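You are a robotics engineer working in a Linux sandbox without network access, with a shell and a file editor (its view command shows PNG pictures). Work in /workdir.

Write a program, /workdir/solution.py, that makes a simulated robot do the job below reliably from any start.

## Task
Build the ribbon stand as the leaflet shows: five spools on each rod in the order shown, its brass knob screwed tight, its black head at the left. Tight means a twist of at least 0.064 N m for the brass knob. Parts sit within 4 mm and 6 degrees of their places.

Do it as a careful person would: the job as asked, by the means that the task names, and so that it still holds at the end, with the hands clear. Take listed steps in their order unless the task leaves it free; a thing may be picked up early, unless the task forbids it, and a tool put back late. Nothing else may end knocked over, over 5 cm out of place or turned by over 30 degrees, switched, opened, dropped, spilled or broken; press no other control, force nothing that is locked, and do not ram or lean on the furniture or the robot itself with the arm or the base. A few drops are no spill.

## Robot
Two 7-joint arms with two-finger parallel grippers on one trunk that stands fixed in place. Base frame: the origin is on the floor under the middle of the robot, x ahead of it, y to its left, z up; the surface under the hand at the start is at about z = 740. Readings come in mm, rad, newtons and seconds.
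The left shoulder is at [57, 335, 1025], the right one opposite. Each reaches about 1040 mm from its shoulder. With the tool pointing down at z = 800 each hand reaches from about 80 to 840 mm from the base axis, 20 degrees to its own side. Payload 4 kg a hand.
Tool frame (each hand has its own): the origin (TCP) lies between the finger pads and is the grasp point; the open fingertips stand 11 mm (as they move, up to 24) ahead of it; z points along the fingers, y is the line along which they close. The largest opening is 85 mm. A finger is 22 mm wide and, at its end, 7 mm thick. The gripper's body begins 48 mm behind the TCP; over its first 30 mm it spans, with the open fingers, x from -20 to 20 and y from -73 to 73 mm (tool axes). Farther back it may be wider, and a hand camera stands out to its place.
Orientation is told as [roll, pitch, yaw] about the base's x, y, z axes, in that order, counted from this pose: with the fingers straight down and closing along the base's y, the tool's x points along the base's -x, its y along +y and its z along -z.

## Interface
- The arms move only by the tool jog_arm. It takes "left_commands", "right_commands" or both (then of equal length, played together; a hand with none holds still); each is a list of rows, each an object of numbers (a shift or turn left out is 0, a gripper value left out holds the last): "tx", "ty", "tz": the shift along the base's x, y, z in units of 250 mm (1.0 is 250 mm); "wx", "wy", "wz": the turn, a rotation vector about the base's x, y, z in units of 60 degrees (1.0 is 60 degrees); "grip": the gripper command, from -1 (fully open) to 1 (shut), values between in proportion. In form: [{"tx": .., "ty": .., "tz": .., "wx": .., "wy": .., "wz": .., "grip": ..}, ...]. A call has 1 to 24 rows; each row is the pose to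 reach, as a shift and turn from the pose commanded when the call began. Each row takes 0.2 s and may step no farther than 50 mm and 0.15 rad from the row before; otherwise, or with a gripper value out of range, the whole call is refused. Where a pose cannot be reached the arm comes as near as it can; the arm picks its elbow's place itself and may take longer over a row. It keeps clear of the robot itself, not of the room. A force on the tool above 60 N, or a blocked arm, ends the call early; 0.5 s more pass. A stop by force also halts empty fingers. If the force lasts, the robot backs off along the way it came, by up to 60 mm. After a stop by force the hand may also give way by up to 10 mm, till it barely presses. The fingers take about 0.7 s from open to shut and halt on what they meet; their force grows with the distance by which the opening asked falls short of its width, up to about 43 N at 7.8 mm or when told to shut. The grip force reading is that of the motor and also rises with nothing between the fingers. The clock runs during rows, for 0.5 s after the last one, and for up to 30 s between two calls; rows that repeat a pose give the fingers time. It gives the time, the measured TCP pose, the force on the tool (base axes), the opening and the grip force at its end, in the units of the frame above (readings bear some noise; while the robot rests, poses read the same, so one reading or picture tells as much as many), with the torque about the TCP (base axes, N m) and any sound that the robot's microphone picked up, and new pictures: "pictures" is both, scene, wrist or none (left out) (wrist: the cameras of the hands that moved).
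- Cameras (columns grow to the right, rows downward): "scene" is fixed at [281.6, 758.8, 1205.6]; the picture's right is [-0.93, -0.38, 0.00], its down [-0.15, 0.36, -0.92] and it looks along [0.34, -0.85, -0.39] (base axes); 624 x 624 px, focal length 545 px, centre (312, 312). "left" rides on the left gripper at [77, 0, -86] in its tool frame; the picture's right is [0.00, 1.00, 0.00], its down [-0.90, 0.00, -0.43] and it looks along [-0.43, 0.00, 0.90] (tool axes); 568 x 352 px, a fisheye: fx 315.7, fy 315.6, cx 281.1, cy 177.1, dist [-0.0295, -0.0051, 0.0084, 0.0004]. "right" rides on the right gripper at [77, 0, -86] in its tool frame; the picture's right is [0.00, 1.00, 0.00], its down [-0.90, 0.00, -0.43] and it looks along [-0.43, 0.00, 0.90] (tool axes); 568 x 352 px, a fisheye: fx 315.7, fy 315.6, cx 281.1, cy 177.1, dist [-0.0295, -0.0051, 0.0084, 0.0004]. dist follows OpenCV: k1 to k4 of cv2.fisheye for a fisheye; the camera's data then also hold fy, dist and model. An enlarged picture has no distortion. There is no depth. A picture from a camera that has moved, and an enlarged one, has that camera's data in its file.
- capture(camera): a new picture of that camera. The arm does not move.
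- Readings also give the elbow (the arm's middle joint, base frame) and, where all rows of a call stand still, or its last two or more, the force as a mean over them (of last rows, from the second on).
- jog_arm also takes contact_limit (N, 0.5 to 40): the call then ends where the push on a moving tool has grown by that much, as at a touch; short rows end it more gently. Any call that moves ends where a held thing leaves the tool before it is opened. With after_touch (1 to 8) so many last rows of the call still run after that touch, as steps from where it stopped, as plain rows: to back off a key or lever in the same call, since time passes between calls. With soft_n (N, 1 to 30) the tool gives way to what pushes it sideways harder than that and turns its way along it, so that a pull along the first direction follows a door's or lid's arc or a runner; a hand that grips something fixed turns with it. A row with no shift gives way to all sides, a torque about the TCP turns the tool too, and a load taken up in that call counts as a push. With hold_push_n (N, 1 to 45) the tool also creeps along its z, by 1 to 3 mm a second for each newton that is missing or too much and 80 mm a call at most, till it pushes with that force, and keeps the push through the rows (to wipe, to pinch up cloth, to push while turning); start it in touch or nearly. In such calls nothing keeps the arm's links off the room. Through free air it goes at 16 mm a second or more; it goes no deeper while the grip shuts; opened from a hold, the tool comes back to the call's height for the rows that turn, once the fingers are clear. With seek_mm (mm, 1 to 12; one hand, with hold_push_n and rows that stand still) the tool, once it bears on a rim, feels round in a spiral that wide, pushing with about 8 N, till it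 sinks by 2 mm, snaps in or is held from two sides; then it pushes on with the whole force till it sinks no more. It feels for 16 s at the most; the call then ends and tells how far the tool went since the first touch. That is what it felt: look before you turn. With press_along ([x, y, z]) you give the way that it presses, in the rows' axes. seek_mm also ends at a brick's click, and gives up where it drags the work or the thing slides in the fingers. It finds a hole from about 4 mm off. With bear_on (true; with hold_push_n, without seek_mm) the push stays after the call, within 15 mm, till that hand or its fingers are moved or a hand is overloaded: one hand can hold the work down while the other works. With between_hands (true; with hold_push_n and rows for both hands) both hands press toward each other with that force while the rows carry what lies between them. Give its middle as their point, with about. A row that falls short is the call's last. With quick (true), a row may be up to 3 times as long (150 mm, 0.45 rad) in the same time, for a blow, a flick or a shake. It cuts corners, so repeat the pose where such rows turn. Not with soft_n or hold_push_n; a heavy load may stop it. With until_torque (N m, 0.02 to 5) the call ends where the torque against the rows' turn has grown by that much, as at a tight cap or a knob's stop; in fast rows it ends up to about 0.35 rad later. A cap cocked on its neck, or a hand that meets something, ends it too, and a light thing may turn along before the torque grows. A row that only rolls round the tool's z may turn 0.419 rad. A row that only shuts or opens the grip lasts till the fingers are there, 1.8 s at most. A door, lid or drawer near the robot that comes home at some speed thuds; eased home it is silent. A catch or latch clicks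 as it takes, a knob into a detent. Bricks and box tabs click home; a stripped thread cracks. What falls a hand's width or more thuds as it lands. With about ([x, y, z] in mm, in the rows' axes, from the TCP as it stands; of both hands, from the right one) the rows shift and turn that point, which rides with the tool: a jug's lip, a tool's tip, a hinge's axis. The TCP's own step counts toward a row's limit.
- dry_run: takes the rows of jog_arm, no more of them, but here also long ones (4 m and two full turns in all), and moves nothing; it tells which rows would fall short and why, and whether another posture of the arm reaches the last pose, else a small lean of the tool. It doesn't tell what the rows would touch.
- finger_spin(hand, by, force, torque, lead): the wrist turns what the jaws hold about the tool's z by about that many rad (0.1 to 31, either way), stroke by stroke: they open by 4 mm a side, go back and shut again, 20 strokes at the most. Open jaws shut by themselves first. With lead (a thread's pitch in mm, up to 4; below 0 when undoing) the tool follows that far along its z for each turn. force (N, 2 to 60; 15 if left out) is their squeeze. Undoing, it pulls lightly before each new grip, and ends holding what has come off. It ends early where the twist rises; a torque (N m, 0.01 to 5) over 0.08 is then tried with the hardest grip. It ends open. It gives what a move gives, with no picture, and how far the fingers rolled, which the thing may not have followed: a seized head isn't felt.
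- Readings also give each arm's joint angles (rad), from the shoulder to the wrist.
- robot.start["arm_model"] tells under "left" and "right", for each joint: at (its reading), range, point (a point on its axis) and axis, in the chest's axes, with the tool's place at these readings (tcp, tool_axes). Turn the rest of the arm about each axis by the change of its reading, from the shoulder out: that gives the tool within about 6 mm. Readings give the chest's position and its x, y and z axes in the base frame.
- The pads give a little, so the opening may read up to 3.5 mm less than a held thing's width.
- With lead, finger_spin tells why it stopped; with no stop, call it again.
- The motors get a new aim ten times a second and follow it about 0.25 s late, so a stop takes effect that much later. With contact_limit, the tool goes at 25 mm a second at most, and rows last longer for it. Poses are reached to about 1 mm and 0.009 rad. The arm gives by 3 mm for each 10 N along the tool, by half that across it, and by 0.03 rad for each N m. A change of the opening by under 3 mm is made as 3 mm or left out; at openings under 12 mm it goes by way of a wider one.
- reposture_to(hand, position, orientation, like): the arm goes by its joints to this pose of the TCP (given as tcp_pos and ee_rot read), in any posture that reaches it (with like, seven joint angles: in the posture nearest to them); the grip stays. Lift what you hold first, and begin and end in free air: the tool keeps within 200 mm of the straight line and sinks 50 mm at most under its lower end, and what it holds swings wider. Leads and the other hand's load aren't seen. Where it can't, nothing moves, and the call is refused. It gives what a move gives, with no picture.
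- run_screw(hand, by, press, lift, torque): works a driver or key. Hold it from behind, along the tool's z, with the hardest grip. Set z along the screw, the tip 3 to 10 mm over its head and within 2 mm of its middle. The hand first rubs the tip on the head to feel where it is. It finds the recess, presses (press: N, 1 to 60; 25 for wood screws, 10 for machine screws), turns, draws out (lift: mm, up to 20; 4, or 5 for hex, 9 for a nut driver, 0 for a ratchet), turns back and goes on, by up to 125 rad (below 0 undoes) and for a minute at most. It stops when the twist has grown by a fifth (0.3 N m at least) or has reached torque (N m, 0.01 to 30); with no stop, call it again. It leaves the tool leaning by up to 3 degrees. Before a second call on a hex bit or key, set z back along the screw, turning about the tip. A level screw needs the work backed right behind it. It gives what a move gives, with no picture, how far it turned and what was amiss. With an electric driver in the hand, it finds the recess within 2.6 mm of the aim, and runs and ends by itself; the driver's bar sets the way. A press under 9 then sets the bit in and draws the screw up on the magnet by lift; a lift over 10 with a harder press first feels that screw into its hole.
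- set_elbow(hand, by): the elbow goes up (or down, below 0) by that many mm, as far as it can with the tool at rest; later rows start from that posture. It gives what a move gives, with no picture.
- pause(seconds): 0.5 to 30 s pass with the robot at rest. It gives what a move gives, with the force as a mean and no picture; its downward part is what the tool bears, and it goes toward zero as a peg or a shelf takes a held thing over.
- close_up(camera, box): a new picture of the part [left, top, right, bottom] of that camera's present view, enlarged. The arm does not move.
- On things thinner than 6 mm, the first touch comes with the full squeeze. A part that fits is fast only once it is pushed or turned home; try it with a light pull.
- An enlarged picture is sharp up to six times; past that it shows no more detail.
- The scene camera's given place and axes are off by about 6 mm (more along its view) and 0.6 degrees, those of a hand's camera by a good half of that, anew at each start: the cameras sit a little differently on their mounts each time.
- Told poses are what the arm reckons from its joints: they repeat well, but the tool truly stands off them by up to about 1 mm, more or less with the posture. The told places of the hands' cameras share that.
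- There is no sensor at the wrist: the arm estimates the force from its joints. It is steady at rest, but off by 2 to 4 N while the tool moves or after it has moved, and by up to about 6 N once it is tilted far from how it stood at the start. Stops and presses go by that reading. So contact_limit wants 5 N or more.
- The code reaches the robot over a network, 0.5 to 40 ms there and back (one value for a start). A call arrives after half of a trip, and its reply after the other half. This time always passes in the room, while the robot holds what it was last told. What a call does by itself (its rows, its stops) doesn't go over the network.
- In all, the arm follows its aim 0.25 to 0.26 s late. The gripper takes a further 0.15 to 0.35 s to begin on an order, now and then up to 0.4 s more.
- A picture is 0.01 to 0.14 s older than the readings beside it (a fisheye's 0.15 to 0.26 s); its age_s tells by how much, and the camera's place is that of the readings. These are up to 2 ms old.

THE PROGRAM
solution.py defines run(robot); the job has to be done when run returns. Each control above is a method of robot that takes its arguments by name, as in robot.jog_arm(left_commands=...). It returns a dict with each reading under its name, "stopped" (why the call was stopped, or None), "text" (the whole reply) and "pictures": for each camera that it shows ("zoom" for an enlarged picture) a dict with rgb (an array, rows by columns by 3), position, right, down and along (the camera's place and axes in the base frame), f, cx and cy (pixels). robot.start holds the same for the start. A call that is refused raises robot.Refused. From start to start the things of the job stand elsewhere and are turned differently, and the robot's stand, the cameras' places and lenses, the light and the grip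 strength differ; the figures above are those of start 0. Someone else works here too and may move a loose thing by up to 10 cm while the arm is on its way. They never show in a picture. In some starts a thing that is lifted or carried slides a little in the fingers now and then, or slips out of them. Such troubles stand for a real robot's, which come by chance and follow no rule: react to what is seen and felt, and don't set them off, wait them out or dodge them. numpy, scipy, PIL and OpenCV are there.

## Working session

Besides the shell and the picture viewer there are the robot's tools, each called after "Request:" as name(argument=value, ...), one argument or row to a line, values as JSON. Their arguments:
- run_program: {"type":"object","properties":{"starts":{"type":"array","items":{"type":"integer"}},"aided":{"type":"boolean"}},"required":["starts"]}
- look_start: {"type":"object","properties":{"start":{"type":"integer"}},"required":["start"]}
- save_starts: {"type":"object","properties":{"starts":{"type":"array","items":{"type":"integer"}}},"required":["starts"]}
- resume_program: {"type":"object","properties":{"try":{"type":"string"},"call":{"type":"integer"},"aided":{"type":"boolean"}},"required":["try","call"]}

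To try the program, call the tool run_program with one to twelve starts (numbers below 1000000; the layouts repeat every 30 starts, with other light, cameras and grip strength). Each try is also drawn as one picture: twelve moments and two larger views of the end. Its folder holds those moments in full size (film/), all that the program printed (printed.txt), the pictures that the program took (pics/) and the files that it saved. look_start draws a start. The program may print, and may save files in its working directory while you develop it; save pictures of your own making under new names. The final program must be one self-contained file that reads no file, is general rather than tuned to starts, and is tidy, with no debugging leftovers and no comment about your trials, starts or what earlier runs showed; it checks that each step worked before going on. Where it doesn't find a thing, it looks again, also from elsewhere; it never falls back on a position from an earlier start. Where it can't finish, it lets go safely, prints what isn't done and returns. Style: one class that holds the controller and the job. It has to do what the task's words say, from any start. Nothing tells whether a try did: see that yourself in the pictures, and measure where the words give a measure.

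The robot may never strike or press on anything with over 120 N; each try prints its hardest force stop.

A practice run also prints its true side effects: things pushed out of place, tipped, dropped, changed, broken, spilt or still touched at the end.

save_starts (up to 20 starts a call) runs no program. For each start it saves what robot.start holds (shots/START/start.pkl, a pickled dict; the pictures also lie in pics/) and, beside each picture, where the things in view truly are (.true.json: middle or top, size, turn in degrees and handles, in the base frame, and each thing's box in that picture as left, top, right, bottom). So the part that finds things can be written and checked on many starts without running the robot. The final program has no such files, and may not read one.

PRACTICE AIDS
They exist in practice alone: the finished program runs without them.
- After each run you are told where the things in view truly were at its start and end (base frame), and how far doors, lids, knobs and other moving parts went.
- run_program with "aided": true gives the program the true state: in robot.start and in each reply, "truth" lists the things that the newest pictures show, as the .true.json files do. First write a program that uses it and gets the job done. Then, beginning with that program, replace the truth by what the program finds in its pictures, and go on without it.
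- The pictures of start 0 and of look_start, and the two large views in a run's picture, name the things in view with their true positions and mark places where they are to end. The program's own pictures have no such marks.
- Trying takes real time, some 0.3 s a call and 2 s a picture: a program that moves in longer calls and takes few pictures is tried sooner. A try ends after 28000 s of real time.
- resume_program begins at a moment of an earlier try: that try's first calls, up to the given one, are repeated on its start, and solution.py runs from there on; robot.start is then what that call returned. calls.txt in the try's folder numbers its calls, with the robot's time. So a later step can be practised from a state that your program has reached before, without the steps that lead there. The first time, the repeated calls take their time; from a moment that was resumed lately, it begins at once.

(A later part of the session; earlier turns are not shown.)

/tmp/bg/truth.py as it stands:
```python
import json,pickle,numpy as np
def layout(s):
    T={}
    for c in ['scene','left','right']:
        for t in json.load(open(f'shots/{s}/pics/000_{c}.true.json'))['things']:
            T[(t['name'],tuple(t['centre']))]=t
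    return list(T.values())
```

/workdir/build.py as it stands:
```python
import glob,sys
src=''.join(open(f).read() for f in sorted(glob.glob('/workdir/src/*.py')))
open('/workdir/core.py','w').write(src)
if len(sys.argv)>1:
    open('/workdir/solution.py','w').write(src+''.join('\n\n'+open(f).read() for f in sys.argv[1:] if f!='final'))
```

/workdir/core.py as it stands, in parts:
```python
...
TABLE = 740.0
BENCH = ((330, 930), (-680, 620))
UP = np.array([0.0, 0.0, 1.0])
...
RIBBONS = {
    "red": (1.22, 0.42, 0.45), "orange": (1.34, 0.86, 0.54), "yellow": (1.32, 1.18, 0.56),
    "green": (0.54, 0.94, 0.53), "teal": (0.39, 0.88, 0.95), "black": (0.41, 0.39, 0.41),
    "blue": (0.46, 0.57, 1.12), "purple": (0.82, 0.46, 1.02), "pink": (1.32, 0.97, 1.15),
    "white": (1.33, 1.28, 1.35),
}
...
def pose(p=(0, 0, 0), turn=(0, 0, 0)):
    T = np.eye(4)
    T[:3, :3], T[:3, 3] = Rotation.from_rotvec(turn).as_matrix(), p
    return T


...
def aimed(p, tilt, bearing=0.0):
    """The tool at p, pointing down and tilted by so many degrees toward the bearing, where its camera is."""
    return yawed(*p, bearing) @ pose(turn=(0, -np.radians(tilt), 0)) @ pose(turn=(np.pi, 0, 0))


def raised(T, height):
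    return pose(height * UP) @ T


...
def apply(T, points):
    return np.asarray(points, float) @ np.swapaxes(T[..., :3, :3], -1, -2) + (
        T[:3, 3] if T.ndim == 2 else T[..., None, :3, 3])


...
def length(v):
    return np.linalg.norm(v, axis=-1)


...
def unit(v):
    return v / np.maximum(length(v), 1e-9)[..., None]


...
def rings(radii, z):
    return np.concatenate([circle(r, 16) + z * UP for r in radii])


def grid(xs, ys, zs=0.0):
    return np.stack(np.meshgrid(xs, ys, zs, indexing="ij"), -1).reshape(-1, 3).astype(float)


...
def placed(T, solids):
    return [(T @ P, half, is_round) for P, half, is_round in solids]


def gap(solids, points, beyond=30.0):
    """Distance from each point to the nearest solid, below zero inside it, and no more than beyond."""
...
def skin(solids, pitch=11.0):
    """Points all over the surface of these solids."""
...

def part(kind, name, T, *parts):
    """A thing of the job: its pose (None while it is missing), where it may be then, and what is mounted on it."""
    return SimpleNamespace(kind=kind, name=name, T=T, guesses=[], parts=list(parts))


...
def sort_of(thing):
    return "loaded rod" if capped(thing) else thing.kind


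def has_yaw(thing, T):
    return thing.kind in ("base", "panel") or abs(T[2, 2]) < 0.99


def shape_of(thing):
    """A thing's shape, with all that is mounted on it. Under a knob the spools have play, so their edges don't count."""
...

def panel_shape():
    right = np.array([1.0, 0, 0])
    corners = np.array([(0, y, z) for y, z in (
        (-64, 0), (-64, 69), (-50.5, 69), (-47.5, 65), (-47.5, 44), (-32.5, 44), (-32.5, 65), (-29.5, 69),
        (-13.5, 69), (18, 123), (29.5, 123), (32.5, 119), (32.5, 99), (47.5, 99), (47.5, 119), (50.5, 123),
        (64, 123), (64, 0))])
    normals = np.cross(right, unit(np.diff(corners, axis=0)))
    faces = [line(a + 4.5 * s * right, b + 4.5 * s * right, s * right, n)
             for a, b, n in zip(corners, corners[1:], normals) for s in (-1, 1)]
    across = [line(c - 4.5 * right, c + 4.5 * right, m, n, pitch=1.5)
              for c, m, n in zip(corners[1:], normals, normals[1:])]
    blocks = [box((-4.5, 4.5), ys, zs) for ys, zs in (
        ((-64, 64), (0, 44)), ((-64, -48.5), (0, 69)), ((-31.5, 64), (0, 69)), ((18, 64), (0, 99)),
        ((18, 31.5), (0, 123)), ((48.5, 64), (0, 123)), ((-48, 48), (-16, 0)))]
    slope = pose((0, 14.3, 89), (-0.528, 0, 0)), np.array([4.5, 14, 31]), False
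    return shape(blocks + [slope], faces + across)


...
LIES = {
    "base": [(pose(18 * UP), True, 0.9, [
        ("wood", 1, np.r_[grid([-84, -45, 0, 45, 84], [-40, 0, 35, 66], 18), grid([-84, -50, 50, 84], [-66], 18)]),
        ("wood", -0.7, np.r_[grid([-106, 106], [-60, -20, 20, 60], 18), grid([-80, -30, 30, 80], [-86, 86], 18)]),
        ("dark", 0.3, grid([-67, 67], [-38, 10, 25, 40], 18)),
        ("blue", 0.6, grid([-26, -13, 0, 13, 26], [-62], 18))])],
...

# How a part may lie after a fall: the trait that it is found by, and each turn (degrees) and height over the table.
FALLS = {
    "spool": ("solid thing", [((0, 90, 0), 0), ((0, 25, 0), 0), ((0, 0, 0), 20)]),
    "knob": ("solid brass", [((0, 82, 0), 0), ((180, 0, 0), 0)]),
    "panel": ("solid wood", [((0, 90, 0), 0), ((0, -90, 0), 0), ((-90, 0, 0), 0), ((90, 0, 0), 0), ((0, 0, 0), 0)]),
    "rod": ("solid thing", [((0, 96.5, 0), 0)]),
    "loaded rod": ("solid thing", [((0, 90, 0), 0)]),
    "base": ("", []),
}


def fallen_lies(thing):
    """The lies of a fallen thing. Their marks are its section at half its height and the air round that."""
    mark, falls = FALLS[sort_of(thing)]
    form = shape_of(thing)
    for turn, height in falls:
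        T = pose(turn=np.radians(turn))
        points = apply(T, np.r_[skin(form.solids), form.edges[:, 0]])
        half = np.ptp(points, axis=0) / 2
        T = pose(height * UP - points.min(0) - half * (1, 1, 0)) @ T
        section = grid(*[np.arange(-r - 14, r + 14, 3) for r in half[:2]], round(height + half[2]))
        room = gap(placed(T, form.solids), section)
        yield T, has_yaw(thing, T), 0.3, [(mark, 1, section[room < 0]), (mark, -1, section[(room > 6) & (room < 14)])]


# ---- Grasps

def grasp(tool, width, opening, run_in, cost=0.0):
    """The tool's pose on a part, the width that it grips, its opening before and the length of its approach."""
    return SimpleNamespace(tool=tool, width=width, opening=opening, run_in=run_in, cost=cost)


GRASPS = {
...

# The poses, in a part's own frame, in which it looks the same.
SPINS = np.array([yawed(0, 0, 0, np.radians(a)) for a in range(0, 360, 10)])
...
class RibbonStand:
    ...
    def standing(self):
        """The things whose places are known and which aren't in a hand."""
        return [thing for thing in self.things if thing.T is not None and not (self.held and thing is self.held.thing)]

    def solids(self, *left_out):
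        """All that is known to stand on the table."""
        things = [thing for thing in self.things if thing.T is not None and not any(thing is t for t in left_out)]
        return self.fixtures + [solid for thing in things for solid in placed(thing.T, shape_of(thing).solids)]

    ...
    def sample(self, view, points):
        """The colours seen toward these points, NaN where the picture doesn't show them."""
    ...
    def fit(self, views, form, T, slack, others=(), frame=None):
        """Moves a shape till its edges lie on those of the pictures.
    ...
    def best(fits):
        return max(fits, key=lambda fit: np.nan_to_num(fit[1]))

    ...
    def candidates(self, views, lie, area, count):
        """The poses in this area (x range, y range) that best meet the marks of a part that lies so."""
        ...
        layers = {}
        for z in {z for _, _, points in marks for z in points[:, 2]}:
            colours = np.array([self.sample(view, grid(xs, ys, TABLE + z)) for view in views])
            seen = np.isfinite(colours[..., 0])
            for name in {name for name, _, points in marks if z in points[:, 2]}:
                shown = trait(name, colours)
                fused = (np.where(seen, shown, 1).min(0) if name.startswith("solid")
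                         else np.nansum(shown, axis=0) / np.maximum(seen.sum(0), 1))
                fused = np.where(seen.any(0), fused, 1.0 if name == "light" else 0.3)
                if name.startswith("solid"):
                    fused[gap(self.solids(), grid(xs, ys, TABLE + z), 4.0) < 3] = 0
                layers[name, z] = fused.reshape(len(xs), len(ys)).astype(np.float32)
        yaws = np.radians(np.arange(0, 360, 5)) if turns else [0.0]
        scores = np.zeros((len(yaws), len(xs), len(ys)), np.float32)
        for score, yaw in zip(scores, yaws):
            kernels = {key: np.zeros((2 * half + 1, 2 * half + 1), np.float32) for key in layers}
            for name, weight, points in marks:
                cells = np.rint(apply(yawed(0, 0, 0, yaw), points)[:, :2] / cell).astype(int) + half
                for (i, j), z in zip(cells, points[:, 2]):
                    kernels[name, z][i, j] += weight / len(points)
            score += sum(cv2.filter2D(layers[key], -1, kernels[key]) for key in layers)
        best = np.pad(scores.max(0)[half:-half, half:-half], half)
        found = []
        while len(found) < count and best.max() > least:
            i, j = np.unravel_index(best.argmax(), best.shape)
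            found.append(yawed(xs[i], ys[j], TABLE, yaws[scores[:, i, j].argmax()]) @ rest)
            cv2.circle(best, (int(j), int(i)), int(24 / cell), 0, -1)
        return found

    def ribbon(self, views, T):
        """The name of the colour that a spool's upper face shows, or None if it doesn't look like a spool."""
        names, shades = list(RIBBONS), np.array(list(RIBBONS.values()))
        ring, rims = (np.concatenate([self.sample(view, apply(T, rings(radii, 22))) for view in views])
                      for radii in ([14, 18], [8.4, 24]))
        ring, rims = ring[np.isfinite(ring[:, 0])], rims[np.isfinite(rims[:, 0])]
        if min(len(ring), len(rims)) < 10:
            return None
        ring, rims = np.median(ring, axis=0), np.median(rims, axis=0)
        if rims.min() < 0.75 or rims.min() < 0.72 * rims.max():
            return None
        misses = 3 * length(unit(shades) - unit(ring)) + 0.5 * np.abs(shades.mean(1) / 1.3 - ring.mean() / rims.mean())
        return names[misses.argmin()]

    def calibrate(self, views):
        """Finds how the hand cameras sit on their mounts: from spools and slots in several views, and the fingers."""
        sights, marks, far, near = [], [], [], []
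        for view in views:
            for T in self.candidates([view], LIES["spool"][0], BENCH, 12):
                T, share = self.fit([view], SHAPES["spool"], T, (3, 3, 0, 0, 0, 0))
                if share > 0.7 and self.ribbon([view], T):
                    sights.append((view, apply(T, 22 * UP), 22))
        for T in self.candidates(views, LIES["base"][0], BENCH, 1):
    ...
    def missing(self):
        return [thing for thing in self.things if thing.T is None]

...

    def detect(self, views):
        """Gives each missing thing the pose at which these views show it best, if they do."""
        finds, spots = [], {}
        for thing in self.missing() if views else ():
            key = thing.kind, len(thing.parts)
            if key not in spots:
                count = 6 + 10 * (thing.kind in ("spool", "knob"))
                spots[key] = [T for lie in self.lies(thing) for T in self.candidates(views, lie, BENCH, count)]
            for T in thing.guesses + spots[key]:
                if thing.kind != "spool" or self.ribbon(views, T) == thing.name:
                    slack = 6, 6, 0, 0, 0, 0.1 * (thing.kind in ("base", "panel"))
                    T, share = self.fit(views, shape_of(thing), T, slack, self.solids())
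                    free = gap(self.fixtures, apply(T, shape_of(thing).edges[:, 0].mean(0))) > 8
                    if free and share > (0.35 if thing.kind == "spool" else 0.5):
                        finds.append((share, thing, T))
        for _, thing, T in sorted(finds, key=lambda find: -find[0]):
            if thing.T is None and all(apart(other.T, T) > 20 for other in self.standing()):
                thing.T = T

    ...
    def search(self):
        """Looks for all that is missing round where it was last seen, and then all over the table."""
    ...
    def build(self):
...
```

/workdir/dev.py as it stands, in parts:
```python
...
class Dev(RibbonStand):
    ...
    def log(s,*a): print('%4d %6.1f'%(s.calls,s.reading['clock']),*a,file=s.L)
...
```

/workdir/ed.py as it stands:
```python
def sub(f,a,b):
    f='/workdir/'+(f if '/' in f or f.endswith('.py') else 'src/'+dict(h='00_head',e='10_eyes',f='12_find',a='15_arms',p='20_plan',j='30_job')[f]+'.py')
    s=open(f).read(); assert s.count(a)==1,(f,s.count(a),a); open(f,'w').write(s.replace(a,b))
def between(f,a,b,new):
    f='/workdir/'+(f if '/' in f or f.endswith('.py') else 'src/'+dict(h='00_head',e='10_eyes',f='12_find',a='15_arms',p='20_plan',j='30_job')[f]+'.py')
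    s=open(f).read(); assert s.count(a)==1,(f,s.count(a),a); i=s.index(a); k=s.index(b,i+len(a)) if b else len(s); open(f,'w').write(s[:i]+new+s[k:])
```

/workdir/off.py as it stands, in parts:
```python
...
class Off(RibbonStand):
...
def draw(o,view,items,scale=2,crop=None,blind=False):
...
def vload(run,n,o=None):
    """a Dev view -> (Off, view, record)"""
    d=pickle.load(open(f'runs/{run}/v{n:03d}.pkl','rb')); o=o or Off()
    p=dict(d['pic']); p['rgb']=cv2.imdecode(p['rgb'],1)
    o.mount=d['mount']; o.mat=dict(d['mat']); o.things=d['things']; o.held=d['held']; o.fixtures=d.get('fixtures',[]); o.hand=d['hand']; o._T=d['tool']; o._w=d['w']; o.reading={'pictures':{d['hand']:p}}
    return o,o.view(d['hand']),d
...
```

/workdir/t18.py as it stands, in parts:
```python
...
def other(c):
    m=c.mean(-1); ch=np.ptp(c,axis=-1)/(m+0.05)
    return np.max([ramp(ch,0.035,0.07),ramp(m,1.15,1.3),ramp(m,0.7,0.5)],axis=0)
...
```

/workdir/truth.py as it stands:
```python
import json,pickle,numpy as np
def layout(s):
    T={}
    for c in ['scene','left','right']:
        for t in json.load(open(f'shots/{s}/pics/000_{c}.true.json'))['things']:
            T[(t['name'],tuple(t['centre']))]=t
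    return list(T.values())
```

```bash
cd /workdir && cat > /tmp/e.py <<'EOF'
from ed import *
between('h','''# How a part may lie after a fall''','''# ---- Grasps''','''# How a part may lie after a fall: the trait that it is found by, and each turn (degrees) and height over the table.
FALLS = {
    "spool": ("solid thing", [((0, 24, 0), 0), ((0, 36, 0), 0), ((0, 0, 0), 20), ((0, 90, 0), 0)]),
    "knob": ("solid brass", [((0, 82, 0), 0), ((180, 0, 0), 0)]),
    "panel": ("solid wood", [((0, 90 * s, 0), height) for s in (-1, 1) for height in (0, 16)]
              + [((90 * s, 0, 0), 0) for s in (-1, 0, 1)]),
    "rod": ("solid thing", [((0, 96.5, 0), 0)]),
    "loaded rod": ("solid thing", [((0, 90, 0), 0)]),
    "base": ("", []),
}


def fallen_lies(thing):
    """The lies of a fallen thing. It is known by its section at half its height, a spool by its face if that is up."""
    mark, falls = FALLS[sort_of(thing)]
    form = shape_of(thing)
    for turn, height in falls:
        T = pose(turn=np.radians(turn))
        points = apply(T, np.r_[skin(form.solids), form.edges[:, 0]])
        half = np.ptp(points, axis=0) / 2
        T = pose(height * UP - points.min(0) - half * (1, 1, 0)) @ T
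        section = grid(*[np.arange(-r - 14, r + 14, 3) for r in half[:2]], round(height + half[2]))
        room = gap(placed(T, form.solids), section)
        marks = [(mark, 1, section[room < 0]), (mark, -1, section[(room > 6) & (room < 14)])]
        if thing.kind == "spool" and T[2, 2] > 0.5:
            marks = [(name, weight, apply(T, at)) for name, weight, at in LIES["spool"][0][3]]
            for _, _, at in marks:
                at[:, 2] = 4 * np.rint(at[:, 2] / 4)
        yield T, has_yaw(thing, T), 0.3, marks


''')
sub('f','''                fused = np.where(seen.any(0), fused, 1.0 if name == "light" else 0.3)
                if name.startswith("solid"):
                    fused[gap(self.solids(), grid(xs, ys, TABLE + z), 4.0) < 3] = 0
''','''                fused = np.where(seen.any(0), fused, 1.0 if name == "light" else 0.3)
''')
sub('f','''        found = []
        while len(found)''','''        best[gap(self.solids(), grid(xs, ys, TABLE + max(z for _, z in layers)), 9.0).reshape(best.shape) < 8] = 0
        found = []
        while len(found)''')
EOF
python3 /tmp/e.py; cat > t26.py <<'EOF'
from off import *
import sys,re,glob
def cases(kinds,runs='028'):
    for f in sorted(glob.glob(f'runs/{runs}*/log.txt')):
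        for l in open(f):
            m=re.search(r'DROP (\w+) .*-> (\[.*\]) tilt (\S+) views (\[.*\])',l)
            if m and (m[1] in kinds or 'spool' in kinds and m[1] in RIBBONS and (m[3] not in('0','180') or eval(m[2])[2]>755)): yield f.split('/')[1],eval(m[4]),m[1]
def load(run,ns,name):
    o=Off(); V=[vload(run,n,o)[1] for n in ns]; d=vload(run,ns[-1],o)[2]
    th=[t for t in o.things if t.name==name and t.T is None and t.guesses][-1]; o.things=[t for t in o.things if t.kind!='groove' and (t.T is not None or t is th)]
    key=dict(panel='panel',knob='knob').get(th.kind,th.name+' ribbon' if th.kind=='spool' else 'rod')
    tr={tuple(np.int_(t['centre']).tolist()):t.get('tilt') for n in ns for t in vload(run,n)[2]['truth'] or [] if key in t['name']}
    return o,V,th,tr
if __name__=='__main__':
  for run,ns,name in cases(sys.argv[1].split(',')):
    o,V,th,tr=load(run,ns,name); form=shape_of(th); t0=time.time(); print(run,ns[0],name,tr)
    mid=dict(spool=11,knob=14,panel=53.5,rod=76)[th.kind]*UP
    for k,lie in enumerate(fallen_lies(th)):
        res=[]
        for T in o.candidates(V,lie,BENCH,3):
            U,sh=o.fit(V,form,T,(6,6,5,.15,.15,0.15))
            res.append('%.2f%s t%d %s'%(sh,np.round(apply(U,mid)).astype(int),np.degrees(np.arccos(U[2,2])),o.ribbon(V,U) if th.kind=='spool' else ''))
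        print('   ',k,' '.join(res))
    print('   t',round(time.time()-t0))
EOF
python3 t26.py spool
```

```text
028_start11 9 red {(681, -109, 762): 28}
    0 0.97[ 681 -110  762] t27 red 0.81[ 452 -342  754] t8 teal 0.48[ 825 -379  760] t18 white
    1 0.95[ 681 -110  762] t27 red 0.42[ 824 -377  763] t33 white 0.53[ 457 -331  764] t34 teal
    2 0.74[ 459 -327  764] t3 teal 0.71[ 677 -107  765] t12 red 0.50[ 820 -370  768] t4 white
    3 0.50[545 222 767] t90 None 0.43[579 145 770] t87 white 0.40[ 818 -363  772] t90 white
   t 5
028_start11 29 orange {(585, 60, 769): 0}
    0 0.86[588  60 766] t11 orange 0.48[ 652 -246  760] t14 black 0.49[ 598 -150  758] t18 blue
    1 0.95[ 682 -111  761] t30 red 0.73[587  55 769] t31 orange 0.42[ 651 -238  765] t35 black
    2 0.96[587  60 767] t2 orange 0.57[ 651 -241  764] t2 black 0.57[ 597 -145  765] t3 blue
    3 0.73[826 235 767] t94 white 0.75[848 236 766] t89 white 0.73[801 237 767] t86 None
   t 5
028_start14 9 red {(564, 46, 761): 26}
    0 0.97[563  46 761] t23 red 0.63[ 420 -130  758] t23 yellow 0.27[ 600 -370  761] t26 white
    1 0.95[564  46 762] t25 red 0.58[ 422 -130  760] t31 yellow 0.28[ 594 -356  762] t37 None
    2 0.81[ 420 -126  760] t2 yellow 0.79[562  49 762] t8 red 0.38[ 598 -350  770] t5 white
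    3 0.44[564  47 768] t89 None 0.30[ 543 -118  771] t90 white 0.34[ 606 -353  770] t89 white
   t 5
028_start14 20 blue {(478, -17, 764): 145}
    0 0.95[478 -16 765] t33 blue 0.77[410  15 754] t15 yellow 0.75[447 -50 751] t9 green
    1 0.95[478 -16 765] t34 blue 0.91[564  46 763] t26 red 0.32[ 618 -385  764] t32 white
    2 0.71[482 -11 766] t6 blue 0.19[ 578 -294  772] t4 white 0.65[ 618 -372  760] t2 white
    3 0.30[820 165 765] t87 white 0.20[774  -5 768] t88 white 0.45[479 -15 768] t88 None
   t 5
028_start19 28 orange {(768, -162, 769): 0}
    0 0.66[ 534 -150  757] t24 yellow 0.43[ 598 -400  758] t19 pink 0.87[ 768 -163  768] t5 orange
    1 0.71[ 772 -166  767] t26 orange 0.58[ 537 -152  761] t32 yellow 0.38[ 601 -396  762] t35 None
    2 0.95[ 768 -163  769] t1 orange 0.48[ 601 -390  766] t3 pink 0.74[ 539 -150  762] t3 yellow
    3 0.39[495 277 767] t96 None 0.50[876 193 766] t87 None 0.29[651 232 768] t89 None
   t 5
028_start3 32 orange {(677, 38, 763): 33}
    0 0.98[677  37 763] t32 orange 0.37[ 564 -243  761] t22 blue 0.58[709 400 759] t18 purple
    1 0.97[677  37 763] t32 orange 0.35[ 567 -237  767] t37 blue 0.23[ 540 -329  763] t36 white
    2 0.47[ 567 -235  766] t3 blue 0.80[702 393 766] t4 purple 0.69[ 479 -264  766] t3 yellow
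    3 0.33[915 186 767] t88 None 0.20[549 376 767] t89 white 0.38[677  47 766] t89 None
   t 5
028_start5 9 red {(633, -119, 765): 39}
    0 0.91[ 626 -231  754] t9 black 0.76[453 -54 755] t20 blue 0.79[ 602 -144  753] t5 green
    1 0.95[ 633 -119  767] t39 red 0.77[719 356 767] t32 purple 0.24[ 459 -393  764] t37 white
    2 0.45[ 477 -384  766] t3 teal 0.93[704 346 770] t4 purple 0.53[ 598 -452  770] t3 white
    3 0.31[467 183 767] t87 None 0.52[695 338 767] t90 None 0.50[565 346 768] t84 None
   t 5
028_start5 28 orange {(580, 51, 769): 0}
    0 0.77[580  47 769] t18 orange 0.30[ 531 -621  762] t22 None 0.30[839 289 758] t24 white
    1 0.66[586  48 767] t23 orange 0.24[ 531 -623  768] t31 None 0.34[841 289 762] t42 None
    2 0.94[582  50 767] t2 orange 0.55[ 534 -595  770] t9 None 0.62[ 616 -221  766] t3 black
    3 0.93[913 277 766] t88 white 0.94[880 271 767] t91 white 0.87[850 265 766] t87 white
   t 5
028_start6 9 red {(705, -58, 769): 0}
    0 0.49[ 504 -366  761] t20 pink 0.87[705 -58 768] t3 red 0.63[ 485 -277  757] t12 teal
    1 0.70[706 -62 769] t24 red 0.43[ 507 -356  766] t35 pink 0.48[ 486 -264  765] t34 teal
    2 0.99[706 -58 769] t0 red 0.53[ 513 -356  766] t3 pink 0.59[470 -94 767] t4 blue
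    3 0.23[ 922 -448  773] t90 None 0.27[580 247 769] t98 white 0.24[456 114 764] t89 white
   t 5
028_start6 13 yellow {(428, -148, 761): 25}
    0 0.63[ 481 -273  759] t23 teal 0.90[ 428 -148  761] t24 yellow 0.71[ 463 -106  760] t17 blue
    1 0.57[ 478 -265  764] t33 white 0.62[711 -58 762] t33 None 0.91[ 428 -148  761] t25 yellow
    2 0.86[ 481 -267  765] t3 teal 0.39[465 165 772] t2 white 0.55[ 652 -379  769] t3 white
    3 0.48[ 422 -156  767] t90 yellow 0.43[ 506 -342  767] t92 white 0.69[ 878 -563  768] t93 None
   t 5
028_start6 20 pink {(472, -295, 767): 90}
    0 0.60[441 -74 760] t21 blue 0.90[ 566 -290  752] t16 teal 0.64[ 679 -280  757] t24 black
    1 0.57[708 -49 763] t31 red 0.58[ 431 -159  763] t34 None 0.58[441 -83 764] t31 blue
    2 0.82[444 -84 767] t4 blue 0.12[ 799 -656  771] t1 None 0.56[672 -69 771] t1 None
    3 0.64[ 471 -296  768] t87 None 0.45[ 562 -291  767] t96 None 0.42[687 -83 768] t89 None
   t 5
028_start6 23 orange {(523, -5, 760): 22}
    0 0.94[523  -5 760] t20 orange 0.59[683 310 760] t17 purple 0.72[443 -67 754] t11 blue
    1 0.88[523  -5 760] t21 orange 0.46[677 310 765] t35 pink 0.62[709 -54 765] t29 red
    2 0.76[679 306 764] t3 purple 0.80[520  -5 761] t7 orange 0.52[441 -56 764] t4 blue
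    3 0.53[928 405 767] t89 white 0.42[522  -5 767] t80 None 0.71[907 384 764] t91 None
   t 6
028_start8 9 red {(675, -294, 773): 0}
    0 0.42[ 473 -483  761] t13 teal 0.64[ 580 -492  757] t22 pink 0.85[ 591 -252  752] t10 green
    1 0.45[ 471 -472  761] t38 teal 0.47[ 582 -483  763] t40 pink 0.44[ 806 -385  757] t32 white
    2 0.52[ 476 -479  764] t3 teal 0.95[ 675 -295  773] t0 red 0.62[ 540 -390  764] t7 black
    3 0.34[507  59 767] t86 None 0.24[516   5 770] t90 white 0.39[ 678 -306  767] t82 None
   t 6
028_start8 21 blue {(504, -57, 769): 0}
    0 0.84[ 588 -254  755] t7 green 0.79[504 -58 768] t6 blue 0.35[703 170 763] t23 None
    1 0.59[ 589 -245  764] t33 green 0.65[ 684 -302  760] t34 None 0.57[501 -64 765] t28 blue
    2 0.96[504 -58 769] t0 blue 0.90[ 586 -250  761] t3 green 0.39[693 162 771] t3 white
    3 0.36[559 240 766] t91 None 0.47[ 653 -270  769] t87 None 0.37[495   0 769] t83 None
   t 6
028_start8 25 pink {(568, -412, 766): 39}
    0 0.88[ 472 -499  752] t5 teal 0.86[ 596 -253  753] t18 green 0.79[ 396 -335  753] t14 yellow
    1 0.69[ 683 -296  764] t26 red 0.68[ 595 -252  759] t31 green 0.58[ 397 -335  764] t35 yellow
    2 0.12[ 694 -683  770] t2 None 0.22[ 549 -180  770] t2 None 0.21[640  10 769] t3 None
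    3 0.37[ 573 -415  766] t87 None 0.30[698  24 771] t89 None 0.36[ 579 -166  767] t90 None
   t 6
```

```bash
cd /workdir && cat > /tmp/e.py <<'EOF'
from ed import *
between('h','''# How a part may lie after a fall''','''# ---- Grasps''','''# How a part may lie after a fall: the trait that it is found by, and each turn (degrees) and height over the table.
FALLS = {
    "spool": ("solid thing", [((0, 24, 0), 0), ((0, 36, 0), 0), ((0, 0, 0), 20), ((0, 90, 0), 0)]),
    "knob": ("solid brass", [((0, 84, 0), 0), ((180, 0, 0), 0)]),
    "panel": ("solid wood", [((0, 90 * s, 0), height) for s in (-1, 1) for height in (0, 20)]
              + [((90 * s, 0, 0), 0) for s in (-1, 0, 1)]),
    "rod": ("solid thing", [((0, 96.5, 0), 0)]),
    "loaded rod": ("solid thing", [((0, 90, 0), 0)]),
    "base": ("", []),
}


def resting(form, turn, height=0):
    """The pose in which a shape, turned by so many degrees, rests over the origin."""
    T = pose(turn=np.radians(turn))
    points = apply(T, hull(form))
    return pose(height * UP - points.min(0) - np.ptp(points, axis=0) * (0.5, 0.5, 0)) @ T


def fallen_lies(thing):
    """The lies of a fallen thing. It is known by its section at half its height, a spool by its face if that is up."""
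    mark, falls = FALLS[sort_of(thing)]
    form = shape_of(thing)
    for turn, height in falls:
        T = resting(form, turn, height)
        if thing.kind == "spool" and T[2, 2] > 0.5:
            marks = [(name, weight, np.rint(apply(T, at) / (1, 1, 4)) * (1, 1, 4))
                     for name, weight, at in LIES["spool"][0][3]]
        else:
            x, y, z = apply(T, hull(form)).max(0)
            section = grid(np.arange(-x - 14, x + 14, 3), np.arange(-y - 14, y + 14, 3), round((height + z) / 2))
            room = gap(placed(T, form.solids), section)
            marks = [(mark, 1, section[room < 0]), (mark, -1, section[(room > 6) & (room < 14)])]
        yield T, has_yaw(thing, T), 0.3, marks


''')
sub('h','''def part(kind, name, T, *parts):''','''def hull(form):
    return np.r_[skin(form.solids), form.edges[:, 0]]


def part(kind, name, T, *parts):''')
between('h','''def grasp(tool''','''# The poses, in a part's own frame''','''def grasp(tool, width, opening, run_in, cost=0.0, mounts=True):
    """The tool's pose on a part, the width that it grips, its opening before and the length of its approach.

    A grasp that doesn't mount serves only to stand the part up or to move it on the table.
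    """
    return SimpleNamespace(tool=tool, width=width, opening=opening, run_in=run_in, cost=cost, mounts=mounts)


GRASPS = {
    "spool": [grasp(aimed((-4, 0, 25), 42), 53, 72, 55)] + [
        grasp(aimed((-tilt / 10, 0, 25), tilt), 53, 72, 45, mounts=False) for tilt in (0, 20)],
    "knob": [grasp(aimed((0, 0, 27), 0), 27.5, 45, 45)] + [
        grasp(tool, 27.5, 45, 45, mounts=False) for tool in (
            aimed((-3, 0, 29), 25), aimed((-14, 0, 31), 55), pose(28 * UP, (np.pi, 0, 0)) @ aimed((-15, 0, 25), 55))],
    "screwing": grasp(aimed((0, 0, 181), 0), 27.5, 60, 40),
    "panel": [grasp(aimed((0, 15, 91), tilt, np.pi / 2), 9, 30, 60, abs(tilt - 10) / 100) for tilt in range(-30, 51, 10)]
    + [grasp(aimed((-21.5 * s, y, z), 90, (1 - s) * np.pi / 2), 16.5, 24.5, 40, mounts=False)
       for s in (-1, 1) for y, z in ((-55.7, 59), (55.7, 114))],
    "rod": [grasp(aimed((0, 0, 164), 0), 6, 30, 30), grasp(aimed((-8, 0, 166), 30), 6, 30, 30),
            grasp(aimed((-13, 0, 52), 70), 10, 30, 40, mounts=False)],
    "loaded rod": [grasp(aimed((-4, 0, 90), tilt), 53, 72, 55, abs(tilt - 70) / 100) for tilt in (60, 70, 80, 88)],
    "base": [grasp(aimed((x, 25 - s * tilt / 4, 19 + tilt / 10), tilt, s * np.pi / 2), 23, 30, 40)
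             for x in (-85.3, 85.3) for s in (-1, 1) for tilt in (0, 20)],
}

''')
sub('f','''TABLE + max(z for _, z in layers)), 9.0).reshape(best.shape) < 8] = 0''','''TABLE + max(z for _, z in layers)), 2.0).reshape(best.shape) < 1] = 0''')
between('f','''    def ribbon(self''','''    def calibrate''','''    def ribbon(self, views, T):
        """The name of the colour that a spool shows upward, or None if it doesn't look like a spool."""
        def colour(points):
            seen = np.concatenate([self.sample(view, apply(T, points)) for view in views])
            return np.nanmedian(seen, axis=0) if np.isfinite(seen[:, 0]).sum() >= 10 else np.zeros(3)

        if T[2, 2] > 0.5:
            ring, rims = colour(rings([14, 18], 22)), colour(rings([8.4, 24], 22))
        else:
            ring, rims = colour(26 * T[2, :3] + grid([-3, 0, 3], [-3, 0, 3], [8, 11, 14])), np.full(3, 1.3)
        if not ring.any() or rims.min() < 0.75 or rims.min() < 0.72 * rims.max():
            return None
        names, shades = list(RIBBONS), np.array(list(RIBBONS.values()))
        misses = 3 * length(unit(shades) - unit(ring)) + 0.5 * np.abs(shades.mean(1) / 1.3 - ring.mean() / rims.mean())
        return names[misses.argmin()]

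''')
between('f','''    def detect(self, views):''',None,'''    def sightings(self, views, thing, poses, fallen):
        """Fits a thing at each of these poses, and yields the credit and the pose of each fit that may be true."""
        form, solids = shape_of(thing), self.solids()
        for T in poses:
            if thing.kind == "spool" and self.ribbon(views, T) != thing.name:
                continue
            if fallen:
                T, share = self.fit(views, form, T, (6, 6, 4, 0.15, 0.15, 0.2))
                sunk = TABLE - apply(T, hull(form))[:, 2].min()
                T = raised(T, sunk * (sunk > -3))
                if share > 0.55 and sunk < 4 and gap(solids, apply(T, skin(form.solids))).min() > -5:
                    yield share - 0.12, T
            else:
                T, share = self.fit(views, form, T, (6, 6, 0, 0, 0, 0.1 * has_yaw(thing, T)), solids)
                free = gap(self.fixtures, apply(T, form.edges[:, 0].mean(0))) > 8
                if free and share > (0.35 if thing.kind == "spool" else 0.5):
                    yield share, T

    def detect(self, views):
        """Gives each missing thing the pose at which these views show it best. One that was lost may have fallen."""
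        finds, spots = [], {}
        for thing, fallen in product(self.missing() if views else (), (False, True)):
            if fallen and (not thing.guesses or any(credit > 0.85 and found is thing for credit, _, found in finds)):
                continue
            key = thing.kind, len(thing.parts), fallen
            if key not in spots:
                count = {"spool": 16, "knob": 16}.get(thing.kind, 6)
                lies = fallen_lies(thing) if fallen else self.lies(thing)
                spots[key] = [T for lie in lies for T in self.candidates(views, lie, BENCH, count)]
            poses = spots[key] + ([] if fallen else thing.guesses)
            finds += [(*sighting, thing) for sighting in self.sightings(views, thing, poses, fallen)]
        for _, T, thing in sorted(finds, key=lambda find: -find[0]):
            if thing.T is None and all(length(middle(other, other.T) - middle(thing, T)) > 20 for other in self.standing()):
                thing.T = T
''')
sub('h','''def panel_shape():''','''def middle(thing, T):
    return apply(T, skin(shape_of(thing).solids).mean(0))


def panel_shape():''')
sub('f','''gap(self.fixtures, apply(T, form.edges[:, 0].mean(0))) > 8''','''gap(self.fixtures, middle(thing, T)) > 8''')
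EOF
python3 /tmp/e.py; cat > t27.py <<'EOF'
from t26 import *
C=list(cases(sys.argv[1].split(',')))+[c for c in cases(sys.argv[1].split(','),'025')]
if 'rod' in sys.argv[1]: C+=[('026_start13',[47,48,49],'front rod')]
for run,ns,name in C[int(sys.argv[2])::2]:
    o,V,th,tr=load(run,ns,name); t0=time.time(); S=[]; sg=o.sightings
    def spy(*a):
        r=list(sg(*a)); S.extend(r); return r
    o.sightings=spy; o.detect(V)
    mid=dict(spool=11,knob=14,panel=53.5,rod=76)[th.kind]*UP
    print(run[2:],ns[0],name,tr,'=>',None if th.T is None else (np.round(apply(th.T,mid)).astype(int).tolist(),round(np.degrees(np.arccos(np.clip(th.T[2,2],-1,1))))),' '.join('%.2f%s'%(c,'*' if T is th.T else '' if th.T is not None and length(apply(T,mid)-apply(th.T,mid))<15 else '!') for c,T in sorted(S,key=lambda x:-x[0])[:4]),'t',round(time.time()-t0),flush=True)
EOF
export OMP_NUM_THREADS=1 OPENBLAS_NUM_THREADS=1; python3 build.py; (python3 t27.py spool,knob,rod 0 > /tmp/a0 2>&1 & sleep 1; python3 t27.py spool,knob,rod 1 > /tmp/a1 2>&1; wait); cat /tmp/a0 /tmp/a1 | sort | cut -c1-200
```

```text
5_start10 13 black {(574, -414, 767): 90} => ([574, -413, 770], 90) 0.89* t 0
5_start10 17 red {(669, -422, 767): 90} => ([669, -421, 770], 90) 0.90* t 0
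5_start10 24 knob {(434, 414, 754): 82} => ([775, -189, 754], 0) 1.00* 0.73! 0.68! 0.66! t 0
5_start10 27 knob {(434, 414, 754): 82} => ([434, 415, 753], 83) 0.86* 0.81! 0.65 0.59! t 1
5_start10 9 white {(744, -493, 767): 90} => ([745, -493, 767], 90) 0.68* 0.64 0.55! 0.54! t 7
5_start13 13 black {(621, -361, 767): 90} => ([620, -361, 770], 90) 0.85* t 0
5_start13 17 red {(779, -347, 767): 90} => ([778, -347, 770], 90) 0.78* 0.68 t 7
5_start13 24 knob {(418, 278, 754): 180} => ([828, 186, 754], 0) 1.00! 0.79! 0.77* 0.68! t 0
5_start13 27 knob {(418, 278, 754): 180} => ([830, 185, 754], 0) 0.85! 0.83* 0.83! 0.79! t 1
5_start13 9 white {(765, -461, 767): 90} => ([916, 21, 771], 1) 0.59* 0.57! 0.48! 0.47! t 7
5_start2 12 black {(626, -251, 767): 90} => ([627, -252, 770], 90) 0.77* 0.73 t 7
5_start2 16 red {(764, -277, 767): 90} => ([764, -278, 770], 90) 0.81* 0.70 t 7
5_start2 24 knob {(471, 260, 754): 180} => ([470, 259, 754], 0) 1.00! 0.67* 0.65! 0.62! t 0
5_start2 28 knob {(471, 260, 754): 180} => ([506, 328, 754], 89) 0.85! 0.75* 0.74! 0.71! t 2
5_start2 9 white {(860, -323, 766): 90} => ([860, -323, 767], 92) 0.61* 0.59 0.54! 0.40! t 6
5_start4 13 black {(533, -261, 767): 90} => ([532, -261, 770], 90) 0.85* 0.74 t 7
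5_start4 17 red {(680, -309, 767): 90} => ([678, -309, 769], 90) 0.81* 0.70 t 7
5_start4 25 knob {(451, 375, 754): 0, (445, 236, 754): 90} => ([889, 310, 754], 0) 0.83! 0.79* 0.77! 0.68! t 1
5_start4 9 white {(678, -418, 767): 90} => ([672, -419, 770], 90) 0.72* 0.67! 0.61 0.57! t 7
6_start13 47 front rod {(538, 187, 765): 90, (634, 44, 816): 0} => ([537, 188, 766], 90) 0.57* t 2
8_start0 27 knob {(487, 131, 903): 0} => ([782, -91, 754], 0) 0.72! 0.54* 0.53! 0.50! t 2
8_start11 29 orange {(585, 60, 769): 0} => ([587, 60, 767], 2) 0.84* 0.60! 0.49! t 6
8_start11 33 knob {(600, 369, 754): 90} => ([602, 371, 754], 89) 0.83* 0.81! 0.68! 0.61 t 2
8_start11 9 red {(681, -109, 762): 28} => ([681, -110, 762], 27) 0.85* 0.83 0.55 0.54 t 6
8_start14 20 blue {(478, -17, 764): 145} => ([478, -16, 764], 34) 0.83* 0.82 0.59 t 6
8_start14 32 knob {(525, 350, 754): 0} => ([427, 40, 754], 0) 1.00! 0.56* t 0
8_start14 9 red {(564, 46, 761): 26} => ([563, 46, 761], 24) 0.85* 0.82 0.70 0.66 t 6
8_start19 28 orange {(768, -162, 769): 0} => ([768, -163, 769], 1) 0.83* 0.44! t 6
8_start19 32 knob {(486, 300, 754): 0} => ([620, -150, 754], 0) 0.64! 0.62* 0.62! 0.61! t 2
8_start3 32 orange {(677, 38, 763): 33} => ([677, 37, 764], 32) 0.86* 0.85 t 6
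8_start3 36 knob {(533, 335, 754): 180} => ([533, 335, 754], 178) 0.76* 0.68 0.53! 0.49! t 1
8_start3 40 knob {(533, 335, 754): 180} => ([825, 98, 754], 0) 1.00* 0.70! 0.65! t 0
8_start5 28 orange {(580, 51, 769): 0} => ([582, 50, 767], 2) 0.82* 0.82! t 5
8_start5 32 knob {(559, 371, 754): 0} => ([588, 288, 754], 0) 0.90! 0.75* 0.73! 0.67! t 0
8_start5 9 red {(633, -119, 765): 39} => ([633, -119, 765], 39) 0.83* 0.83 t 6
8_start6 13 yellow {(428, -148, 761): 25} => ([428, -148, 761], 25) 0.79* 0.62 0.45 t 5
8_start6 20 pink {(472, -295, 767): 90} => ([471, -296, 767], 88) 0.53* t 6
8_start6 23 orange {(523, -5, 760): 22} => ([523, -5, 760], 20) 0.81* 0.80 0.71 0.61 t 6
8_start6 27 knob {(485, 191, 754): 0} => ([580, 275, 754], 0) 0.82* 0.66! 0.59! 0.55 t 2
8_start6 9 red {(705, -58, 769): 0} => ([705, -58, 769], 1) 0.87* 0.77 t 6
8_start8 21 blue {(504, -57, 769): 0} => ([504, -58, 769], 1) 0.84* 0.80 0.50! t 7
8_start8 25 pink {(568, -412, 766): 39} => ([568, -412, 765], 39) 0.75* 0.53 t 7
8_start8 29 knob {(451, 174, 754): 83} => ([450, 173, 753], 83) 0.76* 0.68! 0.59 0.55! t 2
8_start8 33 knob {(451, 174, 754): 83} => ([748, 11, 754], 0) 0.94* 0.80! 0.54! 0.52! t 0
8_start8 9 red {(675, -294, 773): 0} => ([675, -295, 773], 1) 0.83* t 6
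```

```bash
cd /workdir && cat > /tmp/e.py <<'EOF'
from ed import *
between('f','''    def sightings(self''',None,'''    def sighting(self, views, thing, T, fallen=False, others=()):
        """Fits a thing near this pose. Returns the pose and the credit that the fit deserves."""
        if thing.kind == "spool" and self.ribbon(views, T) != thing.name:
            return T, 0
        form = shape_of(thing)
        slack = (6, 6, 4, 0.15, 0.15, 0.2) if fallen else (6, 6, 0, 0, 0, 0.1 * has_yaw(thing, T))
        T, share = self.fit(views, form, T, slack, others)
        sunk = TABLE - apply(T, hull(form))[:, 2].min()
        if fallen:
            return raised(T, sunk * (sunk > -3)), (share - 0.12) * (share > 0.55 and sunk < 4)
        return T, share * (share > (0.35 if thing.kind == "spool" else 0.5))

    def has_room(self, thing, T):
        """Whether a thing could be there, among the others. A panel's foot may be in the rack."""
        points = apply(T, skin(shape_of(thing).solids))
        points = points[(points[:, 2] > TABLE + 35) | (thing.kind != "panel" or T[2, 2] < 0.9)]
        return gap(self.solids(), points).min() > -5

    def detect(self, views):
        """Gives each missing thing the pose at which these views show it best. One that was lost may have fallen."""
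        finds, spots = [], {}
        for thing in self.missing() if views else ():
            fits = [self.sighting(views, thing, T, others=self.solids()) for T in thing.guesses]
            for fallen in (False, True):
                if fallen and (not thing.guesses or self.best(fits)[1] > 0.85):
                    break
                key, count = (thing.kind, len(thing.parts), fallen), 16 if thing.kind in ("spool", "knob") else 6
                if key not in spots:
                    lies = fallen_lies(thing) if fallen else self.lies(thing)
                    spots[key] = [T for lie in lies for T in self.candidates(views, lie, BENCH, count)]
                sightings = [self.sighting(views, thing, T, fallen) for T in spots[key]]
                fits += [(T, credit) for T, credit in sightings if credit > 0 and self.has_room(thing, T)]
            finds += [(credit, T, thing) for T, credit in fits if credit > 0]
        for _, T, thing in sorted(finds, key=lambda find: -find[0]):
            if thing.T is None and all(length(middle(other, other.T) - middle(thing, T)) > 20 for other in self.standing()):
                thing.T = T
''')
sub('t27.py','''S=[]; sg=o.sightings
    def spy(*a):
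        r=list(sg(*a)); S.extend(r); return r
    o.sightings=spy;''','''S=[]; sg=o.sighting; th.guesses=th.guesses[-1:] if run<'025' or run>'026' else [pose((0,0,0))]
    def spy(*a,**k):
        r=sg(*a,**k)
        if r[1]>0 and o.has_room(th,r[0]): S.append(r[::-1])
        return r
    o.sighting=spy;''')
sub('t27.py','''o.detect(V)''','''o.detect(V); IM.append(draw(o,V[0],[(shape_of(th),th.T)] if th.T is not None else [],scale=1)); cv2.putText(IM[-1],run[2:]+':%d'%ns[0],(5,20),0,.6,(0,0,255),2); cv2.imwrite('v/d%s.png'%sys.argv[2],np.vstack([np.hstack((IM+[0*IM[0]]*2)[k:k+3]) for k in range(0,len(IM),3)]))''')
sub('t27.py','''for run,ns,name in C[''','''IM=[]
for run,ns,name in C[''')
EOF
python3 /tmp/e.py; cat > t27.sh <<'EOF'
export OMP_NUM_THREADS=1 OPENBLAS_NUM_THREADS=1; python3 build.py; (python3 t27.py $1 0 > /tmp/a0 2>&1 & sleep 1; python3 t27.py $1 1 > /tmp/a1 2>&1; wait); cat /tmp/a0 /tmp/a1 | cut -c1-200
EOF
bash t27.sh knob
```

```text
8_start0 27 knob {(487, 131, 903): 0} => None 0.50! t 2
8_start14 32 knob {(525, 350, 754): 0} => None  t 2
8_start3 36 knob {(533, 335, 754): 180} => ([533, 335, 754], 178) 0.76* 0.68 0.53! 0.49! t 2
8_start5 32 knob {(559, 371, 754): 0} => ([588, 288, 754], 0) 0.77! 0.75* 0.59! 0.50 t 2
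8_start8 29 knob {(451, 174, 754): 83} => ([450, 173, 753], 83) 0.76* 0.59 0.55! 0.53 t 2
5_start10 24 knob {(434, 414, 754): 82} => ([434, 415, 754], 82) 0.79* 0.66 0.57! 0.55 t 1
5_start13 24 knob {(418, 278, 754): 180} => ([417, 278, 754], 179) 0.84! 0.83* 0.68 0.65! t 1
5_start2 24 knob {(471, 260, 754): 180} => ([472, 259, 754], 180) 0.74* 0.65 0.62! 0.61! t 2
5_start4 25 knob {(451, 375, 754): 0, (445, 236, 754): 90} => ([444, 236, 754], 91) 0.77* 0.67! 0.59 0.57! t 2
8_start11 33 knob {(600, 369, 754): 90} => ([602, 371, 754], 89) 0.83* 0.81! 0.68! 0.61 t 2
8_start19 32 knob {(486, 300, 754): 0} => ([768, -201, 753], 83) 0.81! 0.62* 0.61! 0.60 t 2
8_start3 40 knob {(533, 335, 754): 180} => ([528, 270, 754], 0) 0.70* 0.49 t 1
8_start6 27 knob {(485, 191, 754): 0} => ([580, 275, 754], 0) 0.82* 0.59! 0.55 t 2
8_start8 33 knob {(451, 174, 754): 83} => ([530, 346, 754], 0) 0.80* 0.50 0.48! t 2
5_start10 27 knob {(434, 414, 754): 82} => ([434, 415, 753], 83) 0.86* 0.81! 0.65 0.59! t 1
5_start13 27 knob {(418, 278, 754): 180} => ([417, 278, 754], 178) 0.83* 0.79! 0.72 0.69! t 1
5_start2 28 knob {(471, 260, 754): 180} => ([506, 328, 754], 89) 0.75* 0.74! 0.66! 0.65! t 2
```

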